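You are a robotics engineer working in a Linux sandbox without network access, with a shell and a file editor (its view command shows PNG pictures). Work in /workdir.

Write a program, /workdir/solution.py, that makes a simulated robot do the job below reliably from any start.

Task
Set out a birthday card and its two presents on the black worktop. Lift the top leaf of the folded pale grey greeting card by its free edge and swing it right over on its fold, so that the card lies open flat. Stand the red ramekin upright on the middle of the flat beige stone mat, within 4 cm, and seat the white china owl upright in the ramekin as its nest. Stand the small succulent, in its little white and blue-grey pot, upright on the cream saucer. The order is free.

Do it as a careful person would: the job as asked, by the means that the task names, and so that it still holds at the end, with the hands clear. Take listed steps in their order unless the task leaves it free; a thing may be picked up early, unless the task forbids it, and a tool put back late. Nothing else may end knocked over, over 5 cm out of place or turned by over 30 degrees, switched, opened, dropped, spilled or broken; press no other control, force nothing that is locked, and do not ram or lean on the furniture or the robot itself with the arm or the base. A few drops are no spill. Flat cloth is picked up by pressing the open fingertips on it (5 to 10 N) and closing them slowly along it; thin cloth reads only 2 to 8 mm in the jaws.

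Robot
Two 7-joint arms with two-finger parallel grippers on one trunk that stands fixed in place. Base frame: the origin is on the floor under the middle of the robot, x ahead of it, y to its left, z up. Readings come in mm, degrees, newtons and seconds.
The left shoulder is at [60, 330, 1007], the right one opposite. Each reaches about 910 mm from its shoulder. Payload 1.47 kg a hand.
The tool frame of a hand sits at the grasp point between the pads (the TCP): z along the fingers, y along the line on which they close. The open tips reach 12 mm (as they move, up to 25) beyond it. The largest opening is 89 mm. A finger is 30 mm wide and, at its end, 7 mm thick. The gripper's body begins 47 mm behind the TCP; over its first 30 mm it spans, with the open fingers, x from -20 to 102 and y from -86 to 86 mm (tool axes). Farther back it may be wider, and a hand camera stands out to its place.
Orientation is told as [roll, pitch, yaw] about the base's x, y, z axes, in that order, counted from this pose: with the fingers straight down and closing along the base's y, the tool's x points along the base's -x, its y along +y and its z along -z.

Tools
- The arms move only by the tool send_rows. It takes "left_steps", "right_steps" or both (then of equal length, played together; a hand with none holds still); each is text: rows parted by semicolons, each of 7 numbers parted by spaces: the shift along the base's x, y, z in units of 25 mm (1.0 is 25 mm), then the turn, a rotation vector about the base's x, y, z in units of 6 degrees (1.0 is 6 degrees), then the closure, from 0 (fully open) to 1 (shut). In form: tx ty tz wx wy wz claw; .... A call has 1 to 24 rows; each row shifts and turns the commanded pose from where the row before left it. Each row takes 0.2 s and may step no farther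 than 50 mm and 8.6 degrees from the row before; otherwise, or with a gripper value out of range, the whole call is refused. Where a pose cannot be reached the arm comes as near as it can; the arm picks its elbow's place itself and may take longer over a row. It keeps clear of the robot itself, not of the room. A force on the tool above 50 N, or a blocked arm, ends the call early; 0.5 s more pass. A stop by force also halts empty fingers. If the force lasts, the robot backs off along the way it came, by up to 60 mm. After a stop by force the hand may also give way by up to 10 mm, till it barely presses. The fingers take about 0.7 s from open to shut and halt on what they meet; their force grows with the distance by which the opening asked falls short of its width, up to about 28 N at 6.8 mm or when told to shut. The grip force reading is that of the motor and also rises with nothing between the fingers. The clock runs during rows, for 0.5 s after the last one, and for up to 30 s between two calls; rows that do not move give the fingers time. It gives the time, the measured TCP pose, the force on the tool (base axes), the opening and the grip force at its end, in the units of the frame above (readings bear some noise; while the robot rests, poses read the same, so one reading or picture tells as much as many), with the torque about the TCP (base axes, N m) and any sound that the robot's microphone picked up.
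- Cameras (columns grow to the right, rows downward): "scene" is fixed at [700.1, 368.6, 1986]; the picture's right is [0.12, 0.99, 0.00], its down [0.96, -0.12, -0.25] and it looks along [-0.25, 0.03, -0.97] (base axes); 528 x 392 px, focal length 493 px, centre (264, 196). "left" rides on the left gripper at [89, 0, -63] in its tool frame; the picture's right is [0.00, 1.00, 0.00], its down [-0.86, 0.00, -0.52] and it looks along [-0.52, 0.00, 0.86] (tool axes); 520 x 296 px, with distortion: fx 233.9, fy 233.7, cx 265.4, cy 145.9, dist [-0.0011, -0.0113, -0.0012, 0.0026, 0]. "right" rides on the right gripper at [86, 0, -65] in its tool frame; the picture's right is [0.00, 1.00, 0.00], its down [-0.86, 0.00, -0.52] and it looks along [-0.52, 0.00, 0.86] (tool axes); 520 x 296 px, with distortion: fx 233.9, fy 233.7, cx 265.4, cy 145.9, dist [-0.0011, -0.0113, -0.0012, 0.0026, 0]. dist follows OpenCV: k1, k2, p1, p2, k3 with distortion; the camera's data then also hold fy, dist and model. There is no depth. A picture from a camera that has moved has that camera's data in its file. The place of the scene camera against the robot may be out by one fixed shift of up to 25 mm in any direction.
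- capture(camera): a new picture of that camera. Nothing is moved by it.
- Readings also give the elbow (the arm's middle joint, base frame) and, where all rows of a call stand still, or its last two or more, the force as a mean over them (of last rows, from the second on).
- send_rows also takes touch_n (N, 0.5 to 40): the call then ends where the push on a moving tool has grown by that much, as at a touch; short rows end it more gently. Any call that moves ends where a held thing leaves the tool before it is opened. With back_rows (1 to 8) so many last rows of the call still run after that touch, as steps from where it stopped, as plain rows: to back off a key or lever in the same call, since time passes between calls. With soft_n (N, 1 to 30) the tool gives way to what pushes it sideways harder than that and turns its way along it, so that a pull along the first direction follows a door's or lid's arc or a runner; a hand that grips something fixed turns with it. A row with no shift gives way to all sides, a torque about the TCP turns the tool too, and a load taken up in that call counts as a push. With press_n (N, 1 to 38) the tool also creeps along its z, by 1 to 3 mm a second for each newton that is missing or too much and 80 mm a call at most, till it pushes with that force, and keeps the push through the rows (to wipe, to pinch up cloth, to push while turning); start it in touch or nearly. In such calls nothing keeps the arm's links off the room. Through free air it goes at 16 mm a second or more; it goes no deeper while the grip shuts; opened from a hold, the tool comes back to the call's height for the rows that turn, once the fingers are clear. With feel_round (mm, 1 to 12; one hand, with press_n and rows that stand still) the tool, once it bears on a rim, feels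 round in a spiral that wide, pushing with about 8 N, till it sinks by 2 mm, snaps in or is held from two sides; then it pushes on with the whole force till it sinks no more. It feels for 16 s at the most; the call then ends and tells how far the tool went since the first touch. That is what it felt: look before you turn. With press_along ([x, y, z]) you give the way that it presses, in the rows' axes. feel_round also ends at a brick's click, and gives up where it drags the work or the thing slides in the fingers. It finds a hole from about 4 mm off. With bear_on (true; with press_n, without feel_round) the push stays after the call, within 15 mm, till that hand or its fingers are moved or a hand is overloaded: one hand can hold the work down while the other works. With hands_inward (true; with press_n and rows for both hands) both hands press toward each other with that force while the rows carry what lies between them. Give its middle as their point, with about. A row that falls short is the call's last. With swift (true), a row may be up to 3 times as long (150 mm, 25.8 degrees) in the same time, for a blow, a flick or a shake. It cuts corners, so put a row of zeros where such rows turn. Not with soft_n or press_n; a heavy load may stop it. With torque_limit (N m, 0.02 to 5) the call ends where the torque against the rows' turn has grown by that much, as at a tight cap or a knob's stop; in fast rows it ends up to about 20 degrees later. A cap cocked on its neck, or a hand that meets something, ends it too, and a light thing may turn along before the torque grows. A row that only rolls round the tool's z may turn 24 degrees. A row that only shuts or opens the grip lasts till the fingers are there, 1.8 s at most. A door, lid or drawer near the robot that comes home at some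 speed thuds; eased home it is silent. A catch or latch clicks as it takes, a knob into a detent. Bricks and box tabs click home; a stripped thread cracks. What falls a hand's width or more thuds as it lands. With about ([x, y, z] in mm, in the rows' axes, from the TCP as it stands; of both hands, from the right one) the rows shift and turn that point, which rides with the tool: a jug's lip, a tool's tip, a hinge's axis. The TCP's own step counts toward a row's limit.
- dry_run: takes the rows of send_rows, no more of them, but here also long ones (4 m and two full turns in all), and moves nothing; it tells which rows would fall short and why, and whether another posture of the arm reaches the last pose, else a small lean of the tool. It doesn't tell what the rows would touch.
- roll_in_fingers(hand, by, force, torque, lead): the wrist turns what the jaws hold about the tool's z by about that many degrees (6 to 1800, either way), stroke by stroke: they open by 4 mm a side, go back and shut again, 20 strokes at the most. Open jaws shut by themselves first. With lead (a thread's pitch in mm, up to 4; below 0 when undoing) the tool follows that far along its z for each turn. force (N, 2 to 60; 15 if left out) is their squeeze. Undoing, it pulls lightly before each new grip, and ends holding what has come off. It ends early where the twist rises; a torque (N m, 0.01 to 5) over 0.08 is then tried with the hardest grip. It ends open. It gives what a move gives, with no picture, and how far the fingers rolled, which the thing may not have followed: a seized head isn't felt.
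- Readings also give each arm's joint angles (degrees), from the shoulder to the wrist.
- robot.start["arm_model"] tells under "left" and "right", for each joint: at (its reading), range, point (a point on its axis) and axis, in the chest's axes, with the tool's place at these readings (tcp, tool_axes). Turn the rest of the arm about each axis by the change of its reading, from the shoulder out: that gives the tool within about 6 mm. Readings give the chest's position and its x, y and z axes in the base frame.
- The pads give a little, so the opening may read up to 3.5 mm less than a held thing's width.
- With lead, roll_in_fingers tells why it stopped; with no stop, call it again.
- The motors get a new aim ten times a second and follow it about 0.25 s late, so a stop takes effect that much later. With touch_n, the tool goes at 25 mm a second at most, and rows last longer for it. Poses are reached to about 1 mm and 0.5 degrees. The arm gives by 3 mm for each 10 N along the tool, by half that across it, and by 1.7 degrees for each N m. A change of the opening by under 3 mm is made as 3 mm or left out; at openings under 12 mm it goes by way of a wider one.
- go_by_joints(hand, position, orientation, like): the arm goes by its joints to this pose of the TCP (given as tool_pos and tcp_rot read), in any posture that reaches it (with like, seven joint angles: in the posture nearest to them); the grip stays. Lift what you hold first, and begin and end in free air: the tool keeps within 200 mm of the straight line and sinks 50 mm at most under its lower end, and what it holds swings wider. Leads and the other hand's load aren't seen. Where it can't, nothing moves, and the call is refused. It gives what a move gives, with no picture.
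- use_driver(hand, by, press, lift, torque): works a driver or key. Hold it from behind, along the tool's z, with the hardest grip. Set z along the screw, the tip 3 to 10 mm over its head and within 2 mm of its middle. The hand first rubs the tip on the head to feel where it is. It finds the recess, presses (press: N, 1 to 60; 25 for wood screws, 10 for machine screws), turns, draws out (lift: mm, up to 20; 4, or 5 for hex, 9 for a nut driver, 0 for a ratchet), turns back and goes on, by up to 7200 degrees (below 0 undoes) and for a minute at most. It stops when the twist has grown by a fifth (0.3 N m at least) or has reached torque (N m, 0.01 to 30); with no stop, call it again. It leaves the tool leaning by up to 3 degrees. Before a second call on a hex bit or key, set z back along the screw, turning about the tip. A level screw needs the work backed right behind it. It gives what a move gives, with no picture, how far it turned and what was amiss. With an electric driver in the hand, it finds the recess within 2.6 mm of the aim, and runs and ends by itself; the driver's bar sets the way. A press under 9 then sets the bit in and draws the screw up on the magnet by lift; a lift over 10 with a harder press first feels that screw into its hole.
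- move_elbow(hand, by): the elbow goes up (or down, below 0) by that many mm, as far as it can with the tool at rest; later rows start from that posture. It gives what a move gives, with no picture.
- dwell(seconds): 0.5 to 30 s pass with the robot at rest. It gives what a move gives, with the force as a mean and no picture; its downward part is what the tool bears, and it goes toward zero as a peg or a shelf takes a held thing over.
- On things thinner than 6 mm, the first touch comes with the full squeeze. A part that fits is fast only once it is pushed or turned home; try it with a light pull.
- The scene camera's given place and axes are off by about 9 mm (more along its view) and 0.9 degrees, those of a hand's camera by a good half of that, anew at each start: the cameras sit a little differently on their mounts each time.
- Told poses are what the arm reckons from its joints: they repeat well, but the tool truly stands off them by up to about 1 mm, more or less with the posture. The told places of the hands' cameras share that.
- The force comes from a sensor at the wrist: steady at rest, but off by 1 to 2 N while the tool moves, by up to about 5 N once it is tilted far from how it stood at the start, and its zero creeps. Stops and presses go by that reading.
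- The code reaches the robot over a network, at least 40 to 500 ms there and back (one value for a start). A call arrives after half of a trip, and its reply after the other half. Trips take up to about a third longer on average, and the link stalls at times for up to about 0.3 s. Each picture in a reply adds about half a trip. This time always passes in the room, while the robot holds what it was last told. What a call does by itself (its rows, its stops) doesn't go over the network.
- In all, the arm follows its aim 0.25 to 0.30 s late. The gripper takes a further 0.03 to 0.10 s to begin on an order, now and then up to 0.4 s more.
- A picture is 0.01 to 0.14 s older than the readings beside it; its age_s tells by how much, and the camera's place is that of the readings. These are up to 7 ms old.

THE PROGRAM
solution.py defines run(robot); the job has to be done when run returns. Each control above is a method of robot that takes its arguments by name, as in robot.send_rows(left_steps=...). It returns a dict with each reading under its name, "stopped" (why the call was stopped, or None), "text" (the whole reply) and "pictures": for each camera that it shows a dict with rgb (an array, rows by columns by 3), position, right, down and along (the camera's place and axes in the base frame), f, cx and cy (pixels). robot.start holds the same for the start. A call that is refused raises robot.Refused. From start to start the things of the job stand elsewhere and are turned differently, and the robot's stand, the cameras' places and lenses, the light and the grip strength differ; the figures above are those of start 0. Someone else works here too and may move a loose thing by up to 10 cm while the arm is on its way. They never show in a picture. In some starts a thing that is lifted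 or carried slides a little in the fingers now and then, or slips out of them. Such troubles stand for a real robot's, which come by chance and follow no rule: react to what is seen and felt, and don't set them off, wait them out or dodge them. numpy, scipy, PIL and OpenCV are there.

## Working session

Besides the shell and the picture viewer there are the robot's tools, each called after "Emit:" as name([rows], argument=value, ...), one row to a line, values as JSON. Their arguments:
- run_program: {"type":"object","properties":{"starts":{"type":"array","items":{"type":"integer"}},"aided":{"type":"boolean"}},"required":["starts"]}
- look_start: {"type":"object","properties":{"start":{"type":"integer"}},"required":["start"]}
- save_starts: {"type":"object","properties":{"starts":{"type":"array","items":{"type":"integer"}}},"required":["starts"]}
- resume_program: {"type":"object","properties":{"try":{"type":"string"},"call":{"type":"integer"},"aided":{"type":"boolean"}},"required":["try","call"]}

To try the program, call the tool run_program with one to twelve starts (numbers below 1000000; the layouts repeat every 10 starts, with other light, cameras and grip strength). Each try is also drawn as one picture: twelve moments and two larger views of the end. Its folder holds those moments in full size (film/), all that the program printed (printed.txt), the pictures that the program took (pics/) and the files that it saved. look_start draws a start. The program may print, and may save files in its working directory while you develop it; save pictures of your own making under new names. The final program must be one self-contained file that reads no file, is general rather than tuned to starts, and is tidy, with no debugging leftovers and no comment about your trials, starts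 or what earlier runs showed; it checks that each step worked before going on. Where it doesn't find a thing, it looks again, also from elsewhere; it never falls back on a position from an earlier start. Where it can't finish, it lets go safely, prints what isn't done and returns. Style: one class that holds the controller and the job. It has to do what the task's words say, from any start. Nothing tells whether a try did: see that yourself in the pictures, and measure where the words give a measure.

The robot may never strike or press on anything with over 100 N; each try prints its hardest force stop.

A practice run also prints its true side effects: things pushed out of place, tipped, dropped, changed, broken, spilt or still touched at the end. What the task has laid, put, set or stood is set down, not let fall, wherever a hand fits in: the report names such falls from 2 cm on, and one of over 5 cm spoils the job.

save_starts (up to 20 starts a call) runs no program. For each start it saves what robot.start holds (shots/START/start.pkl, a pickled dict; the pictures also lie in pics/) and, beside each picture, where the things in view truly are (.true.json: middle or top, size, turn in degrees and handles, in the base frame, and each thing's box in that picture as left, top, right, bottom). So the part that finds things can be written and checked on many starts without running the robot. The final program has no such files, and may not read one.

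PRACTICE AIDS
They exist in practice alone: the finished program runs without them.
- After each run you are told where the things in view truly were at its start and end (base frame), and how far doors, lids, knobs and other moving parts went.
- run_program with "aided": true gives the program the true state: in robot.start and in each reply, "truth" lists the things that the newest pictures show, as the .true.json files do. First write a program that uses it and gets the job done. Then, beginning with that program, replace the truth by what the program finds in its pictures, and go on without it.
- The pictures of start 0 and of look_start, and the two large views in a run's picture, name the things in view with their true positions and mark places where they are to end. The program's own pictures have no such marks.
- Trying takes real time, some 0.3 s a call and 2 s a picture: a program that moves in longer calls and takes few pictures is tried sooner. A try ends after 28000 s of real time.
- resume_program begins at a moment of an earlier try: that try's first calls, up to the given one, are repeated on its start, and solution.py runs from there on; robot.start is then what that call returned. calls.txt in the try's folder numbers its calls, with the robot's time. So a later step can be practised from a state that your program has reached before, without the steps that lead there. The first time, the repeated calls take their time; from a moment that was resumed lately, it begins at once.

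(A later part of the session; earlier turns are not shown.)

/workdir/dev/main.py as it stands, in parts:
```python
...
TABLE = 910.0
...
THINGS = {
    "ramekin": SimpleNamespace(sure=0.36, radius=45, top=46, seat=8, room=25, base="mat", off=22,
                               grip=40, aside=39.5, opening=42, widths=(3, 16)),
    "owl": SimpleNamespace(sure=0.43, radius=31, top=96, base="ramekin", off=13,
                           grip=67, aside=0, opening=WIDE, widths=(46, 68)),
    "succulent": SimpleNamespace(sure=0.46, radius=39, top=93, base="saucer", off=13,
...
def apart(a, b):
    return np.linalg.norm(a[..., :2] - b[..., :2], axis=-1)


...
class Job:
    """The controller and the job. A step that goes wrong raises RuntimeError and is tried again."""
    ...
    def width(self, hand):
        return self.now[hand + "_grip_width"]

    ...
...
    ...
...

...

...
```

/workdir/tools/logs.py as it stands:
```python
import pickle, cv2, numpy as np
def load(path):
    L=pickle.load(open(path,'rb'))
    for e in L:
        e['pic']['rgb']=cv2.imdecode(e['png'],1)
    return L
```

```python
        """Takes a picture with the left hand and works out its edges, evened out for light and shade."""
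        picture = self.robot.capture(camera="left")["pictures"]["left"]
        lens = np.array([[picture["f"], 0, picture["cx"]], [0, picture.get("fy", picture["f"]), picture["cy"]], [0, 0, 1]])
        rows, columns = picture["rgb"].shape[:2]
        maps = cv2.initUndistortRectifyMap(lens, np.array(picture.get("dist", np.zeros(5))), None, lens,
                                           (columns, rows), cv2.CV_32FC1)
        rgb = cv2.remap(picture["rgb"].astype(np.float32), *maps, cv2.INTER_LINEAR, borderMode=cv2.BORDER_REPLICATE)
        eye, axes = self.camera(picture, np.zeros(6) if self.mount is None else self.mount)
        blur = max(1.3, 380 / max(eye[2] - TABLE, 110))
        inside = np.pad(np.ones((rows - 6, columns - 6, 1), np.float32), ((3, 3), (3, 3), (0, 0)))
        layers = []
        for layer in (rgb.min(2), 3 * (rgb[..., 0] - rgb[..., 1]), 2 * (rgb[..., 2] - rgb[..., 0])):
            slope = np.dstack(np.gradient(cv2.GaussianBlur(layer, (0, 0), blur))[::-1])
            steepest = cv2.dilate(np.linalg.norm(slope, axis=2), np.ones((2 * round(2.3 * blur) + 1,) * 2))
            layers.append(np.dstack([slope / (steepest[..., None] + 1.7 / blur), inside]) * inside)
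        view = SimpleNamespace(picture=picture, lens=lens, eye=eye, axes=axes, rows=rows, columns=columns,
                               edges=np.vstack(layers).astype(np.float32))
        point, rot = self.pose("left")
        half = self.width("left") / 2
        tip = 26 - half ** 2 / 160
        for side in (-1, 1):
            finger = [(x, side * (half + y), z) for x in (-17, 17) for y, z in ((-1, tip), (10, tip), (-1, -50), (42, -50))]
            self.hide(view, point + np.array(finger) @ rot.T)
        return view

    def match(self, name, places, views):
        """Scores each place, up to 1, by how well the thing's outline there fits the edges in the views."""
        if len(places) > 4000:
            return np.concatenate([self.match(name, part, views) for part in np.array_split(places, 2)])
        total = seen = whole = 0
        for view in views:
            points, directions, shown, layers = self.outline(name, places, view.eye)
            pixels, rays = self.project(view, points)
            along = directions @ view.axes.T
            du, dv = np.moveaxis(along[..., :2] - rays * along[..., 2:], -1, 0)
            u, v = pixels[..., 0].clip(0, view.columns), pixels[..., 1].clip(0, view.rows - 1) + view.rows * layers
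            found = cv2.remap(view.edges, u.astype(np.float32), v.astype(np.float32), cv2.INTER_LINEAR)
            gu, gv, inside = np.moveaxis(found, -1, 0)
            fit = (gu * dv - gv * du) / (np.hypot(du, dv) + 1e-6)
            counted = np.maximum(shown, 0.5 * (name == "card")) + 0 * inside
            total = total + (shown * fit ** 3 / (gu * gu + gv * gv + 1e-6)).sum(1)
            seen = seen + (counted * inside).sum(1)
            whole = np.maximum(whole, counted.sum(1))
        return total / np.maximum(seen, 0.7 * whole + 1)

    def standing(self, name, places):
        """The places, each at the height of what the thing would stand on there."""
        places = np.array(places, float)
        places[..., 2] = TABLE
        if hasattr(THINGS[name], "base"):
            for base in ("mat", "saucer", "ramekin"):
                if base != name and base in self.at:
                    on = apart(places, self.at[base]) < THINGS[base].room
                    places[..., 2] = np.where(on, self.at[base][2] + THINGS[base].seat, places[..., 2])
        return places

    def search(self, name, views, centre, spans, steps, count=3):
        """The best places and their scores, from a grid round centre. Without a step in z the thing stands."""
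        def scored(places):
            places = places if steps[2] else self.standing(name, places)
            return places, self.match(name, places, views)

        lines = [c + s * np.arange(-(w // s), w // s + 1) if s else [c] for c, w, s in zip(centre, spans, steps)]
        grid, scores = scored(np.stack(np.meshgrid(*lines), -1).reshape(-1, 5))
        moves = np.array(list(itertools.product(*[(0, -s, s) if s else (0,) for s in steps])))
        found = []
        for _ in range(count):
            place, scale = grid[scores.argmax()], 0.5
            scores[(np.abs(grid - place) <= 2.5 * np.array(steps) + [0, 0, 99, 0, 0]).all(1)] = -1
            for _ in range(12):
                near, fits = scored(place + scale * moves)
                place = near[fits.argmax()]
                scale /= 2 if fits.argmax() == 0 else 1
                if scale < 0.05:
                    break
            found.append((place, fits.max()))
        return sorted(found, key=lambda pair: -pair[1])

    def spot(self, name, views):
        """Checks a thing at its known place and, failing that, round it; gives the score, 0 if it isn't seen."""
        known, sure = self.at[name], THINGS[name].sure
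        turning = name in ("mat", "card")
        if not any((np.abs(self.project(view, known[:3])[1]) < [2.0, 1.5]).all() for view in views):
            return 0
        place, score = self.search(name, views, known, (6, 6, 0, 0, 0), (3, 3, 0, 2 * turning, 0), 1)[0]
        if score < sure + 0.1:
            step = 7 if turning else 4
            other, better = self.search(name, views, known, (112, 112, 0, 18, 0), (step, step, 0, 6 * turning, 0))[0]
            if better > max(sure, score + 0.05):
                place, score = other, better
        if score < sure / 2:
            return 0
        self.at[name] = place
        return score

    def confirm(self, name, tolerance):
        """Takes a picture and makes sure that the thing is still where the hand is going."""
        known = self.at[name]
        if not self.spot(name, [self.look()]) or apart(known, self.at[name]) > tolerance:
            raise RuntimeError(f"the {name} is no longer where it was")

    def view(self, target, distance, swing, aside=0.0):
        """Looks at a point, with the hand turned by swing from the arm's direction."""
        for lean in range(0, 45, 5):
            rot = attitude(bearing(target) - swing, lean)
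            ray = rot @ np.array([-0.42, aside, 0.91])
            point = target - distance * ray / np.linalg.norm(ray) - rot @ CAMERA
            point[2] = max(point[2], TABLE + 160)
            if slack("left", point, rot) > 25:
                break
        self.opening["left"] = WIDE
        self.travel(point, rot)
        return self.look()

    def survey(self, variant=0):
        """Views of the whole worktop from high up; each variant looks from other places."""
        headings, lean = (((-14, 22, 58), 2), ((68, 38, 5, -30), 10), ((-25, 12, 48), -8))[variant]
        self.opening["left"] = WIDE
        views = []
        for heading in headings:
            self.travel(SHOULDER["left"] + turn("z", heading) @ np.array([295 + 4 * lean, 0, 280.0]), attitude(heading - 15, lean))
            views.append(self.look())
        return views

    def candidates(self, name, views):
        """The likeliest places of a thing anywhere in the left arm's field."""
        if name == "card":
            angle = self.at[name][4] if name in self.at else 32
            return self.search(name, views, (450, 160, 0, 0, angle), (230, 300, 0, 30, 0), (9, 9, 0, 6, 3))
        steps = (10, 10, 0, 7.5, 0) if name == "mat" else (6, 6, 0, 0, 0)
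        return self.search(name, views, (500, 370, 0, 0, 0), (300, 540, 0, 90, 0), steps, 5)[:3]

    def inspect(self, name, least):
        """Looks at a thing closely, from other sides if need be; tells whether it showed with the least score."""
        for swing in (20, 60, 35):
            known = self.at[name]
            if name == "card":
                middle = known[:3] + turn("z", known[3]) @ np.array([0, 40, 20.0])
                views = [self.view(middle, 290, swing + 35), self.view(middle, 290, swing - 5)]
                self.at[name] = self.search(name, views, [*known[:4], 100], (5, 5, 0, 0, 84), (5, 5, 0, 2, 4))[0][0]
                if self.match(name, self.at[name][None], views)[0] < THINGS[name].sure:
                    self.at[name] = known
            else:
                views = [self.view(known[:3] + THINGS[name].top / 2 * UP, 270, swing)]
            score = self.spot(name, views)
            if score > least and apart(known, self.at[name]) < 30:
                return True
        return False

    def find(self, name):
        """Makes sure where a thing is; if it isn't at its known place, searches the worktop for it."""
        if name in self.at and self.inspect(name, 0):
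            return
        known = dict(self.at)
        for variant in range(3):
            for place, score in self.candidates(name, self.survey(variant)):
                self.at[name] = place
                if score > 0.6 * THINGS[name].sure and self.inspect(name, THINGS[name].sure):
                    return
                self.at = dict(known)
        raise RuntimeError(f"the {name} can't be found")

    def overview(self):
        """Brings the places of all things up to date."""
        views = self.survey()
        for name in ("mat", "saucer", "ramekin", "succulent", "owl", "card"):
            if name in self.at:
                self.spot(name, views)
                continue
            place, score = self.candidates(name, views)[0]
            if score > THINGS[name].sure:
                self.at[name] = place
            else:
                self.find(name)

    def calibrate(self):
        """Finds how the hand's camera really sits on its mount, from the ramekin as seen from four sides."""
        self.find("ramekin")
        foot, middle = self.at["ramekin"], 35 * UP
        sightings = []
        for distance, swing, aside in ((290, 20, 0.45), (200, 80, -0.3), (200, 150, 0.3), (200, 20, 0)):
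            view = self.view(foot[:3] + middle, distance, swing, aside)
            place, score = self.search("ramekin", [view], foot, (28, 28, 12, 0, 0), (4, 4, 6, 0, 0))[0]
            if score < THINGS["ramekin"].sure:
                raise RuntimeError("the ramekin doesn't show from all sides")
            sightings.append((view.picture, view.axes @ (place[:3] + middle - view.eye)))

        def misfit(guess):
            errors = [guess[:3] / 5, guess[3:6] / 0.4]
            for picture, seen in sightings:
                eye, axes = self.camera(picture, guess[:6])
                error, ray = axes @ ([*guess[6:], foot[2]] + middle - eye) - seen, seen / np.linalg.norm(seen)
                errors.append((error - 0.8 * ray * (ray @ error)) / 0.4)
            return np.concatenate(errors)

        fit = least_squares(misfit, [*np.zeros(6), *foot[:2]])
        if np.abs(fit.fun).max() > 5:
            raise RuntimeError("the views of the ramekin don't agree")
        self.mount = fit.x[:6]
        self.at["ramekin"] = np.array([*fit.x[6:], *foot[2:]])

    # Planning

    @staticmethod
    def hand_balls(opening):
        """Balls (x, y, z, radius) in the tool frame that cover the fingers, the gripper's body and the camera."""
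        balls = [(x, side * (opening / 2 + 7), z, 9)
                 for side in (-1, 1) for x in (-8, 8) for z in (20 - opening ** 2 / 700, -5, -24)]
        balls += [(0, side * (40 + 0.4 * opening), -40 - 0.3 * opening, 12) for side in (-1, 1)]
        balls += [(2, y, -66, 24) for y in (-28, 0, 28)] + [(-42, 0, -90, 20), (89, 0, -78, 22)]
        return np.array(balls, float)

    def obstacles(self, without):
        """Upright cylinders (x, y, radius, top) that cover the other things."""
        posts = [(*place[:2], THINGS[name].radius, place[2] + THINGS[name].top)
                 for name, place in self.at.items() if name not in (without, "card")]
        if without != "card":
            angle = self.at["card"][4]
            for radius, along in itertools.product((40, 85, 130), (-32, 0, 32)):
                x, y, z = self.on_leaf(angle, radius, along)
                posts.append((x, y, 24, z + 17 * np.sin(np.radians(angle))))
        return np.array(posts)

    def best_yaw(self, name, foot, lean, side):
        """The hand's best turn for holding a thing at foot: its cost, the reach to spare there, and the yaw."""
        thing, posts = THINGS[name], self.obstacles(name)
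        balls = self.hand_balls(thing.opening)
        liked = (0, -40, 25, -75)[self.bumps % 4]
        options = []
        for swing in range(15, 121, 5):
            yaw = bearing(foot) - swing
            rot = attitude(yaw, lean)
            point = foot[:3] + thing.grip * UP + side * thing.aside * rot[:, 1]
            centres = np.array([point + (balls[:, :3] - [0, 0, back]) @ rot.T for back in (0, 40)])[:, :, None]
            gaps = np.hypot((apart(centres, posts) - posts[:, 2]).clip(0), (centres[..., 2] - posts[:, 3]).clip(0))
            room = (np.minimum(gaps, centres[..., 2] - TABLE + 10) - balls[:, 3:]).min()
            reach = min(slack("left", point + 55 * UP, rot), slack("left", point - 95 * rot[:, 2], rot))
            cost = 3 * max(0, 18 - room) + 3 * max(0, 20 - reach) + 0.1 * abs(yaw - liked) + 0.3 * max(0, 25 - swing)
            options.append((cost, reach, yaw))
        return min(options)

    def plan_grasp(self, name):
        """Lean and side of the grasp that suits both where the thing stands and where it is to go."""
        ends = self.at[name], self.seat(name)
        return min(itertools.product((0, 10, 20, 30, 40), (-1, 1) if THINGS[name].aside else (0,)),
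                   key=lambda grasp: 0.25 * grasp[0] + sum(self.best_yaw(name, foot, *grasp)[0] for foot in ends))

    def route(self, goal, last_yaw):
        """Hand poses that take the load to a place above goal, low over the worktop and round the other things."""
        load, start = self.load, self.foot()[:3]
        rot = self.pose("left")[1]
        first_yaw = np.degrees(np.arctan2(-rot[0, 1], rot[1, 1]))
        radius, posts = THINGS[load.name].radius, self.obstacles(load.name)
        balls = self.hand_balls(load.width)
        offsets = np.vstack([(balls[:, :3] - load.hold) @ attitude(0, load.lean).T, radius * UP])
        radii = np.append(balls[:, 3], radius)
        span = goal[:2] - start[:2]

        def yaw_at(xy):
            return first_yaw + (last_yaw - first_yaw) * (1 - ((goal[:2] - xy) @ span / max(span @ span, 1)).clip(0, 1))

        def height_at(xy, margin):
            turned = np.exp(1j * np.radians(yaw_at(xy)))[:, None] * (offsets[:, 0] + 1j * offsets[:, 1])
            need = np.full(len(xy), TABLE + 30)
            for x, y, post_radius, top in posts:
                gap = np.abs((xy - [x, y]) @ [[1], [1j]] + turned) - post_radius - radii
                need = np.maximum(need, (top + 18 + radii - offsets[:, 2] - 4 * (gap - margin).clip(0)).max(1))
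            return need

        ends = np.array([load.trail[0][:2], start[:2], goal[:2]])
        xs, ys = map(np.arange, ends.min(0) - [40, 100], ends.max(0) + [20, 100], (10, 10))
        cells = np.stack(np.meshgrid(xs, ys, indexing="ij"), -1).reshape(-1, 2)
        cost = 1 + (height_at(cells, 15) - TABLE - 30) / 10 + (height_at(cells, 45) - TABLE - 30) / 150
        cost += 0.3 * (cells[:, 0] < ends[0, 0] - 5)
        index = np.arange(len(cells)).reshape(len(xs), len(ys))
        links = []
        for dx, dy in ((0, 1), (1, 0), (1, 1), (1, -1), (1, 2), (1, -2), (2, 1), (2, -1)):
            a = index[:len(xs) - dx, max(0, -dy):len(ys) - max(0, dy)].ravel()
            b = a + dx * len(ys) + dy
            links.append((np.hypot(dx, dy) * (cost[a] + cost[b]), a, b))
        weights, a, b = map(np.concatenate, zip(*links))
        path, last = [apart(cells, start).argmin()], apart(cells, goal).argmin()
        towards = dijkstra(coo_matrix((weights, (a, b)), (len(cells),) * 2), False, last, True)[1]
        while path[-1] != last:
            path.append(towards[path[-1]])
        xy = np.vstack([start[:2], cells[path[1:-1]], goal[:2]])
        xy[1:-1] = (xy[:-2] + xy[1:-1] + xy[2:]) / 3
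        rots = [attitude(yaw, load.lean) for yaw in yaw_at(xy)]
        return [(np.array([*p, z]) - rot @ load.hold, rot) for p, z, rot in zip(xy, height_at(xy, 15), rots)]

    # The presents

    def seat(self, name):
        base = THINGS[name].base
        return self.at[base][:3] + THINGS[base].seat * UP

    def foot(self):
        """The place of the thing in the hand."""
        point, rot = self.pose("left")
        return np.array([*point + rot @ self.load.hold, 0, 0])

    def is_free(self, foot):
        posts = self.obstacles(self.load.name)
        return (apart(posts, foot) - posts[:, 2]).min() > THINGS[self.load.name].radius + 5

    def pick(self, name):
        thing = THINGS[name]
        lean, side = self.plan_grasp(name)
        rot = attitude(self.best_yaw(name, self.at[name], lean, side)[2], lean)
        hold = -thing.grip * UP @ rot - [0, side * thing.aside, 0]
        self.opening["left"] = thing.opening
        self.travel(self.at[name][:3] - rot @ (hold + [0, 0, 105]), rot)
        self.confirm(name, 15)
        point = self.at[name][:3] - rot @ hold
        if self.follow("left", [(point - 80 * rot[:, 2], rot), (point, rot)], step=5, touch_n=5):
            self.bumps += 1
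            raise RuntimeError(f"the fingers touched something on their way round the {name}")
        self.confirm(name, 6)
        width = self.grip("left", 0)
        if not thing.widths[0] < width < thing.widths[1]:
            raise RuntimeError(f"the fingers missed the {name}")
        point, rot = self.pose("left")
        hold[[0, 2]] = ((self.at[name][:3] - point) @ rot)[[0, 2]]
        self.load = SimpleNamespace(name=name, hold=hold, lean=lean, side=side, width=width, slid=0, trail=[self.at[name]])
        self.seated.discard(name)
        self.bumps = 0

    def watch_load(self):
        """Checks by feel and sight that the load sits in the fingers; gives the view past it."""
        load, foot = self.load, self.foot()
        self.at[load.name] = foot
        if abs(self.width("left") - load.width) > 5:
            raise RuntimeError(f"the {load.name} slipped out")
        view = self.look()
        slides = np.arange(0, min(THINGS[load.name].top - THINGS[load.name].grip, foot[2] - TABLE) + 16, 1.5)
        scores = self.match(load.name, foot - np.outer(slides, [0, 0, 1, 0, 0]), [view])
        slide = slides[scores.argmax()] if scores.max() > scores[:3].max() + 0.12 else 0
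        load.hold = load.hold - slide * UP @ self.pose("left")[1]
        load.slid += slide
        if load.slid > 14 and self.is_free(foot):
            raise RuntimeError(f"the {load.name} slid in the fingers")
        self.hide(view, self.outline(load.name, self.foot()[None], view.eye)[0][0])
        return view

    def carry(self):
        """Takes the load over its base in short stages, with a look at it and at the things round it after each."""
        load = self.load
        base = THINGS[load.name].base
        for stage in range(30):
            goal = self.seat(load.name)
            _, reach, yaw = self.best_yaw(load.name, goal, load.lean, load.side)
            if reach < -5:
                raise RuntimeError(f"the {base} is out of reach with this grasp")
            poses = self.route(goal, yaw)
            count = 1 if stage == 0 else 6 if len(poses) > 9 else 9
            self.follow("left", poses[:count], step=25 if stage else 12)
            view = self.watch_load()
            load.trail.append(self.foot())
            seen = {name: self.spot(name, [view]) for name in THINGS if name != load.name}
            if count >= len(poses) and apart(self.foot(), self.seat(load.name)) < 3.5:
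                if not seen[base]:
                    raise RuntimeError(f"the {base} doesn't show under the {load.name}")
                return
        raise RuntimeError(f"the {load.name} doesn't get over the {base}")

    def lower(self, floor):
        """Lowers the load till it is borne; gives how far above the floor that happened."""
        point, rot = self.pose("left")
        drop = max(self.foot()[2] - floor, 0)
        depths = (*np.arange(5, drop - 8, 5), *np.arange(max(drop - 8, 2), drop + 16, 2))
        if not self.follow("left", [(point - depth * UP, rot) for depth in depths], miss=20, touch_n=3):
            return -np.inf
        return self.foot()[2] - floor

    def release(self):
        name = self.load.name
        self.at[name] = self.standing(name, self.foot())
        self.load = None
        self.grip("left", THINGS[name].opening)
        self.rise("left")

    def put(self, name):
        self.overview()
        self.pick(name)
        self.carry()
        if not -12 < self.lower(self.seat(name)[2]) < 22:
            raise RuntimeError(f"the {name} didn't come to stand on the {THINGS[name].base}")
        self.release()
        self.seated.add(name)

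    def is_put(self, name):
        thing = THINGS[name]
        self.find(thing.base)
        self.find(name)
        return name in self.seated and apart(self.at[name], self.at[thing.base]) < thing.off

    # The card

    def on_leaf(self, angle, radius, along=0.0):
        card = self.at["card"]
        return card[:3] + turn("xz", [angle, card[3]]) @ np.array([along, radius, 1.0])

    def at_edge(self, angle, radius, tilt, skew=0.0, along=0.0):
        """Hand pose at the top leaf's free edge, with the fingers in the plane of a leaf at angle tilt."""
        return self.on_leaf(angle, radius, along), turn("yxz", [-skew, tilt - 90, self.at["card"][3]]) @ DOWN

    def pinch(self, hand):
        if not 0.15 < self.grip(hand, 0) < 3:
            raise RuntimeError(f"the {hand} hand missed the card's edge")

    def raise_leaf(self):
        """The left hand takes the free edge and lifts it as far as the lower leaf stays down by itself."""
        angle = self.at["card"][4]
        self.opening["left"] = 36
        point, rot = self.at_edge(angle, LEAF + 55, angle)
        self.follow("left", [(point + 80 * UP, rot), (point, rot)])
        self.confirm("card", 10)
        self.follow("left", [self.at_edge(angle, LEAF + 2, angle)], step=15)
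        self.confirm("card", 8)
        self.pinch("left")
        self.follow("left", [self.at_edge(a, LEAF + 3, a) for a in np.linspace(angle, 57, 6)[1:]])
        self.grip("left", 28)
        self.at["card"][4] = 57

    def hold_card(self):
        """The left hand's shut fingertips press lightly on the lower leaf."""
        frame = turn("z", self.at["card"][3])
        rot = frame @ turn("x", -40) @ DOWN
        self.opening["left"] = 0
        self.follow("left", [(self.on_leaf(0, 182, 12) + 100 * UP, rot)])
        self.confirm("card", 10)
        self.follow("left", [(self.on_leaf(0, 122, 12) + 8 * UP - 25 * rot[:, 2], rot)], step=25)
        if not self.shift("left", -16 * UP, step=1.5, touch_n=3):
            raise RuntimeError("the fingertips didn't meet the card")
        self.confirm("card", 8)

    def room_for_card(self):
        """The least shift that gives the card a clear place to lie open."""
        card, posts = self.at["card"], self.obstacles("card")
        shifts = np.array(list(itertools.product(range(-20, 61, 4), range(-32, 151, 4), [0])), float)
        local = (posts[:, :2] - card[:2] - shifts[:, None, :2]) @ turn("z", card[3])[:2, :2]
        gaps = (np.linalg.norm((np.abs(local) - [SPINE / 2, LEAF]).clip(0), axis=2) - posts[:, 2]).min(1)
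        if gaps[~shifts.any(1)] > 5:
            return np.zeros(3)
        return shifts[(np.linalg.norm(shifts, axis=1) + 20 * (12 - gaps).clip(0)).argmin()]

    def swing_leaf(self):
        """The right hand takes the free edge and swings it over, to where the leaf sinks flat by its own weight."""
        def reachable(angle):
            for skew in range(0, 50, 5):
                point, rot = self.at_edge(angle, LEAF + 2, max(angle, 90), skew, -15)
                if min(slack("right", point, rot), slack("right", point - 60 * rot[:, 2], rot)) > 20:
                    break
            return point, rot, skew

        angle = self.at["card"][4]
        upright = max(angle, 90)
        self.rest("right", 45)
        self.opening["right"] = 40
        point, rot, _ = reachable(angle)
        self.follow("right", [(point - 60 * rot[:, 2], rot)])
        self.follow("right", [reachable(a)[:2] for a in np.linspace(angle, upright, 7)], step=15)
        self.pinch("right")
        skew = reachable(upright)[2]
        self.follow("right", [self.at_edge(a, LEAF + 2, a, skew, -15) for a in np.linspace(upright, 158, 15)[1:]])
        self.grip("right", 20)
        self.at["card"][4] = 180
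        point, rot = self.pose("right")
        self.follow("right", [(point - 40 * rot[:, 2], rot)], step=10)
        self.follow("right", [(point - 40 * rot[:, 2] + 130 * UP, attitude(0, 10))])
        self.rest("right")

    def open_card(self):
        """Takes the card one stage on from how it lies now."""
        angle, shift = self.at["card"][4], self.room_for_card()
        if angle < 50:
            self.raise_leaf()
        elif shift.any():
            self.hold_card()
            self.shift("left", shift, step=4)
            self.at["card"][:3] += shift
        elif angle < 150:
            self.hold_card()
            self.swing_leaf()
        else:
            raise RuntimeError("the card's leaf doesn't sink flat")

    def is_open(self):
        self.find("card")
        return self.at["card"][4] > 175

    # The job

    def let_go(self):
        """Sets down what is held at the last free place on its way, and takes both hands clear."""
        if self.load:
            if self.width("left") > 2:
                places = [self.foot(), *self.load.trail[::-1]]
                place = next((p for p in places if self.is_free(p)), places[-1])
                if apart(place, self.foot()) > 5:
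                    yaw = self.best_yaw(self.load.name, place, self.load.lean, self.load.side)[2]
                    self.follow("left", self.route(place, yaw), step=25)
                self.lower(self.standing(self.load.name, place)[2])
            self.release()
        for hand in ("right", "left"):
            if self.opening[hand] < 28 and self.width(hand) > 0.15:
                self.grip(hand, 28)
            self.rest(hand)

    def achieve(self, is_done, act):
        """Acts till a check shows that the step is done; tells whether it came to that and whether it had to act."""
        acted = False
        for tries_left in range(TRIES, -1, -1):
            try:
                if self.load:
                    self.let_go()
                if is_done():
                    return True, acted
                if tries_left:
                    acted = True
                    act()
            except (RuntimeError, self.robot.Refused) as trouble:
                print("Trouble:", trouble)
                try:
                    self.let_go()
                except (RuntimeError, self.robot.Refused) as hindrance:
                    print("Trouble in letting go:", hindrance)
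        return False, acted

    def run(self):
        steps = {
            "the camera's calibration": (lambda: self.mount is not None, self.calibrate),
            "finding all things": (lambda: len(self.at) == len(THINGS), self.overview),
            "the ramekin on the mat": (lambda: self.is_put("ramekin"), lambda: self.put("ramekin")),
            "the owl in the ramekin": (lambda: self.is_put("owl"), lambda: self.put("owl")),
            "the succulent on the saucer": (lambda: self.is_put("succulent"), lambda: self.put("succulent")),
            "the card open flat": (self.is_open, self.open_card),
        }
        self.let_go()
        undone = set()
        for _ in range(3):
            results = {step: self.achieve(*how) for step, how in steps.items() if step not in undone}
            undone |= {step for step, (done, _) in results.items() if not done}
            if not any(acted for _, acted in results.values()):
                break
        self.let_go()
        print("Not done: " + ", ".join(sorted(undone)) if undone else "All done.")


def run(robot):
    Job(robot).run()
```

```text
New file created successfully at /workdir/dev/main.py
```

```bash
cd /workdir && cat > dev/tail.py <<'E'


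# ---------------- dev logging (not part of the final program)
import pickle as _pk, time as _time, builtins as _b
np.set_printoptions(suppress=True, precision=1, linewidth=200)
_DBG = open("dbg.txt", "w")
def dbg(*a):
    _DBG.write(" ".join(str(x) for x in a) + "\n"); _DBG.flush()
def print(*a):
    dbg("!!", *a); _b.print(*[str(x)[:150] for x in a])

class _Spy:
    def __init__(self, robot):
        self._r = robot; self.truth = {}; self.job = None; self.Refused = robot.Refused; self.start = robot.start; self.note(robot.start)
    def note(self, o):
        names = {"white china owl": "owl", "small succulent": "succulent", "stone plant mat": "mat", "greeting card": "card", "greeting card back leaf": "leaf"}
        for t in o.get("truth") or []:
            n = names.get(t["name"], t["name"])
            if "top" in t:
                if n != "saucer": continue
                t = dict(centre=t["top"], foot_top_z=[t["top"][2] - 6], yaw=t["yaw"], tilt=0)
            old = self.truth.get(n); j = self.job
            if old and n in THINGS and not (j and j.load and j.load.name == n) and np.hypot(*(np.array(old["centre"]) - t["centre"])[:2]) > 6:
                dbg("!! MOVED", n, old["centre"], old["yaw"], "->", t["centre"], t["yaw"], "t", o.get("t"), "tcp", o.get("left_tool_pos"))
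            self.truth[n] = t
        return o
    def __getattr__(self, k):
        f = getattr(self._r, k)
        return lambda **kw: self.note(f(**kw))
    def true(self, n):
        t = self.truth
        if n == "card":
            if "leaf" not in t: return None
            l = t["leaf"]; return np.array([*l["pivot"][:2], TABLE, np.degrees(np.arctan2(l["axis"][1], l["axis"][0])), l["now"]])
        if n not in t: return None
        z = t[n]["centre"][2] - dict(ramekin=23, owl=48, succulent=46.5, mat=4).get(n, 0)
        return np.array([*t[n]["centre"][:2], TABLE if n == "saucer" else z, t[n]["yaw"] if n == "mat" else 0, 0])

class _Dev(Job):
    log = []
    def err(self, n, p):
        t = self.robot.true(n)
        if t is None: return ""
        e = p - t; e[3] = (e[3] + 90) % 180 - 90
        return f"err {e[[0,1,2,3,4] if n == 'card' else [0,1,2]]}" + (" !! BIG" if np.abs(e).max() > 6 else "")
    def look(self):
        import sys
        v = super().look(); p = v.picture; f = sys._getframe(1); tag = []
        while f and len(tag) < 4:
            if f.f_code.co_name not in ("w", "<lambda>"): tag.append(f.f_code.co_name)
            f = f.f_back
        self.log.append(dict(tag="<".join(tag), cam="left", pic={k: x for k, x in p.items() if k != "rgb"}, png=cv2.imencode(".png", p["rgb"])[1], truth=dict(self.robot.truth),
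            at={k: x.copy() for k, x in self.at.items()}, mount=self.mount, load=self.load and (self.load.name, self.load.hold.copy()),
            state={k: x for k, x in self.now.items() if k not in ("pictures", "truth", "text", "arm_model")}))
        dbg(f"#{len(self.log) - 1} t={self.now['t']}", "<".join(tag), np.array(self.now["left_tool_pos"]), "j3", self.now["left_joint angles"][2])
        return v
    def spot(self, name, views):
        was = self.at[name]; t0 = _time.process_time(); s = super().spot(name, views)
        if s or _time.process_time() - t0 > .1: dbg("    spot", name, round(float(s), 2), self.err(name, self.at[name]), "!! JUMP" if apart(was, self.at[name]) > 12 else "", f"{_time.process_time() - t0:.1f}s")
        return s
    def candidates(self, name, views):
        c = super().candidates(name, views); dbg("    cand", name, [(p[:2].round().tolist(), round(float(s), 2)) for p, s in c], self.err(name, c[0][0])); return c
    def calibrate(self):
        super().calibrate(); dbg("mount", self.mount.round(2).tolist(), self.err("ramekin", self.at["ramekin"]))
    def plan_grasp(self, name):
        g = super().plan_grasp(name); dbg("grasp", name, g, np.array(self.best_yaw(name, self.at[name], *g)), np.array(self.best_yaw(name, self.seat(name), *g))); return g
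    def watch_load(self):
        try: return super().watch_load()
        finally:
            n = self.load.name; dbg("    load", n, "slid", self.load.slid, "h", round(self.foot()[2] - TABLE), self.err(n, self.foot()), "tilt", self.robot.truth.get(n, {}).get("tilt"), "w", self.width("left"), "F", self.now["left_force"])
    def lower(self, floor):
        r = super().lower(floor); dbg("    lower", self.load.name, round(float(r), 1), self.err(self.load.name, self.foot()), "F", self.now["left_force"]); return r
    def pinch(self, hand):
        try: super().pinch(hand)
        finally: dbg("    pinch", hand, self.width(hand), self.err("card", self.at["card"]), self.now[hand + "_joint angles"])
    def room_for_card(self):
        r = super().room_for_card(); dbg("card", self.at["card"], "shift", r); return r

def run(robot):
    spy = _Spy(robot); job = spy.job = _Dev(spy)
    try: job.run()
    finally:
        _pk.dump(job.log, open("log.pkl", "wb")); dbg("END t", job.now["t"], "pictures", len(job.log), "cpu", round(_time.process_time()))
E
cat > tools/build.sh <<'E'
#!/bin/sh
cd /workdir; cat dev/main.py dev/tail.py > solution.py; python3 -c "import ast;ast.parse(open('solution.py').read())"
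E
chmod +x tools/build.sh; tools/build.sh
# offline smoke test of the vision parts on an old log
cat > /tmp/t.py <<'E'
import sys,time; sys.path[:0]=['/workdir/tools','/workdir/dev']
from logs import *; import main; from main import *
np.set_printoptions(suppress=True,precision=1)
import pickle,glob
EST=pickle.load(open('dev/est.pkl','rb'))
class R:
    start={}
    def capture(s,camera): return {'pictures':{'left':s.e['pic']}}
r=R(); j=Job(r)
def V(e): r.e=e; j.now=e['state']; return j.look()
for d in sorted(glob.glob('/workdir/runs/009*'))[::2]:
    L=load(d+'/log.pkl'); S=[e for e in L if e['tag']=='survey']; j.at={}; j.mount=None
    print(d[-2:],'uncal',[(p[:2],round(float(s),2)) for p,s in j.candidates('ramekin',[V(e) for e in S])],S[0]['truth']['ramekin']['centre'])
j.mount=EST[d]; vs=[V(e) for e in S]
for n in THINGS:
    t=time.time(); c=j.candidates(n,vs); j.at[n]=c[0][0]; print(n,c[0],round(time.time()-t,1)); t=time.time(); print('   ',j.spot(n,vs),round(time.time()-t,2))
print(j.plan_grasp('owl'),j.room_for_card())
E
python3 /tmp/t.py
```

```text
33 uncal [(array([320.8, 316. ]), 0.41), (array([539.4, 303.2]), 0.28), (array([539.4, 313.8]), 0.24)] [326.0, 316.0, 933.0]
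36 uncal [(array([429.1, 466.4]), 0.3), (array([ 683., -134.]), 0.16), (array([432.5, 706.4]), 0.15)] [433.0, 464.0, 933.0]
38 uncal [(array([360.1, 375.2]), 0.31), (array([588.5, 820.8]), 0.23), (array([598.2, 325. ]), 0.23)] [365.0, 375.0, 933.0]
41 uncal [(array([396.9, 352.8]), 0.43), (array([662.8, 739. ]), 0.27), (array([570.1, 291.6]), 0.24)] [398.0, 358.0, 933.0]
50 uncal [(array([397.2, 427.4]), 0.41), (array([665.8, 199.8]), 0.19), (array([651.1, 172.8]), 0.19)] [405.0, 435.0, 933.0]
ramekin (array([404.8, 436. , 910. ,   0. ,   0. ]), np.float64(0.6800268087415727)) 1.9
    0.6809602383237074 0.03
owl (array([671.8, 416.1, 910. ,   0. ,   0. ]), np.float64(0.6226290772913466)) 3.2
    0.6226290772913466 0.04
succulent (array([559.2, 390.2, 910. ,   0. ,   0. ]), np.float64(0.7675651966279967)) 1.8
    0.7695542097634342 0.03
saucer (array([678.9, 185.1, 910. ,   0. ,   0. ]), np.float64(0.8849542141976525)) 1.6
    0.8851664136152484 0.01
mat (array([536.2, 746.9, 910. ,   0.9,   0. ]), np.float64(0.8517422917884766)) 9.4
    0.853423898100279 0.01
card (array([399.9, 134.7, 910. ,   0.4,  32.6]), np.float64(0.6819639252431889)) 3.9
    0.682470755591349 0.03
(0, 0) [0. 0. 0.]
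```

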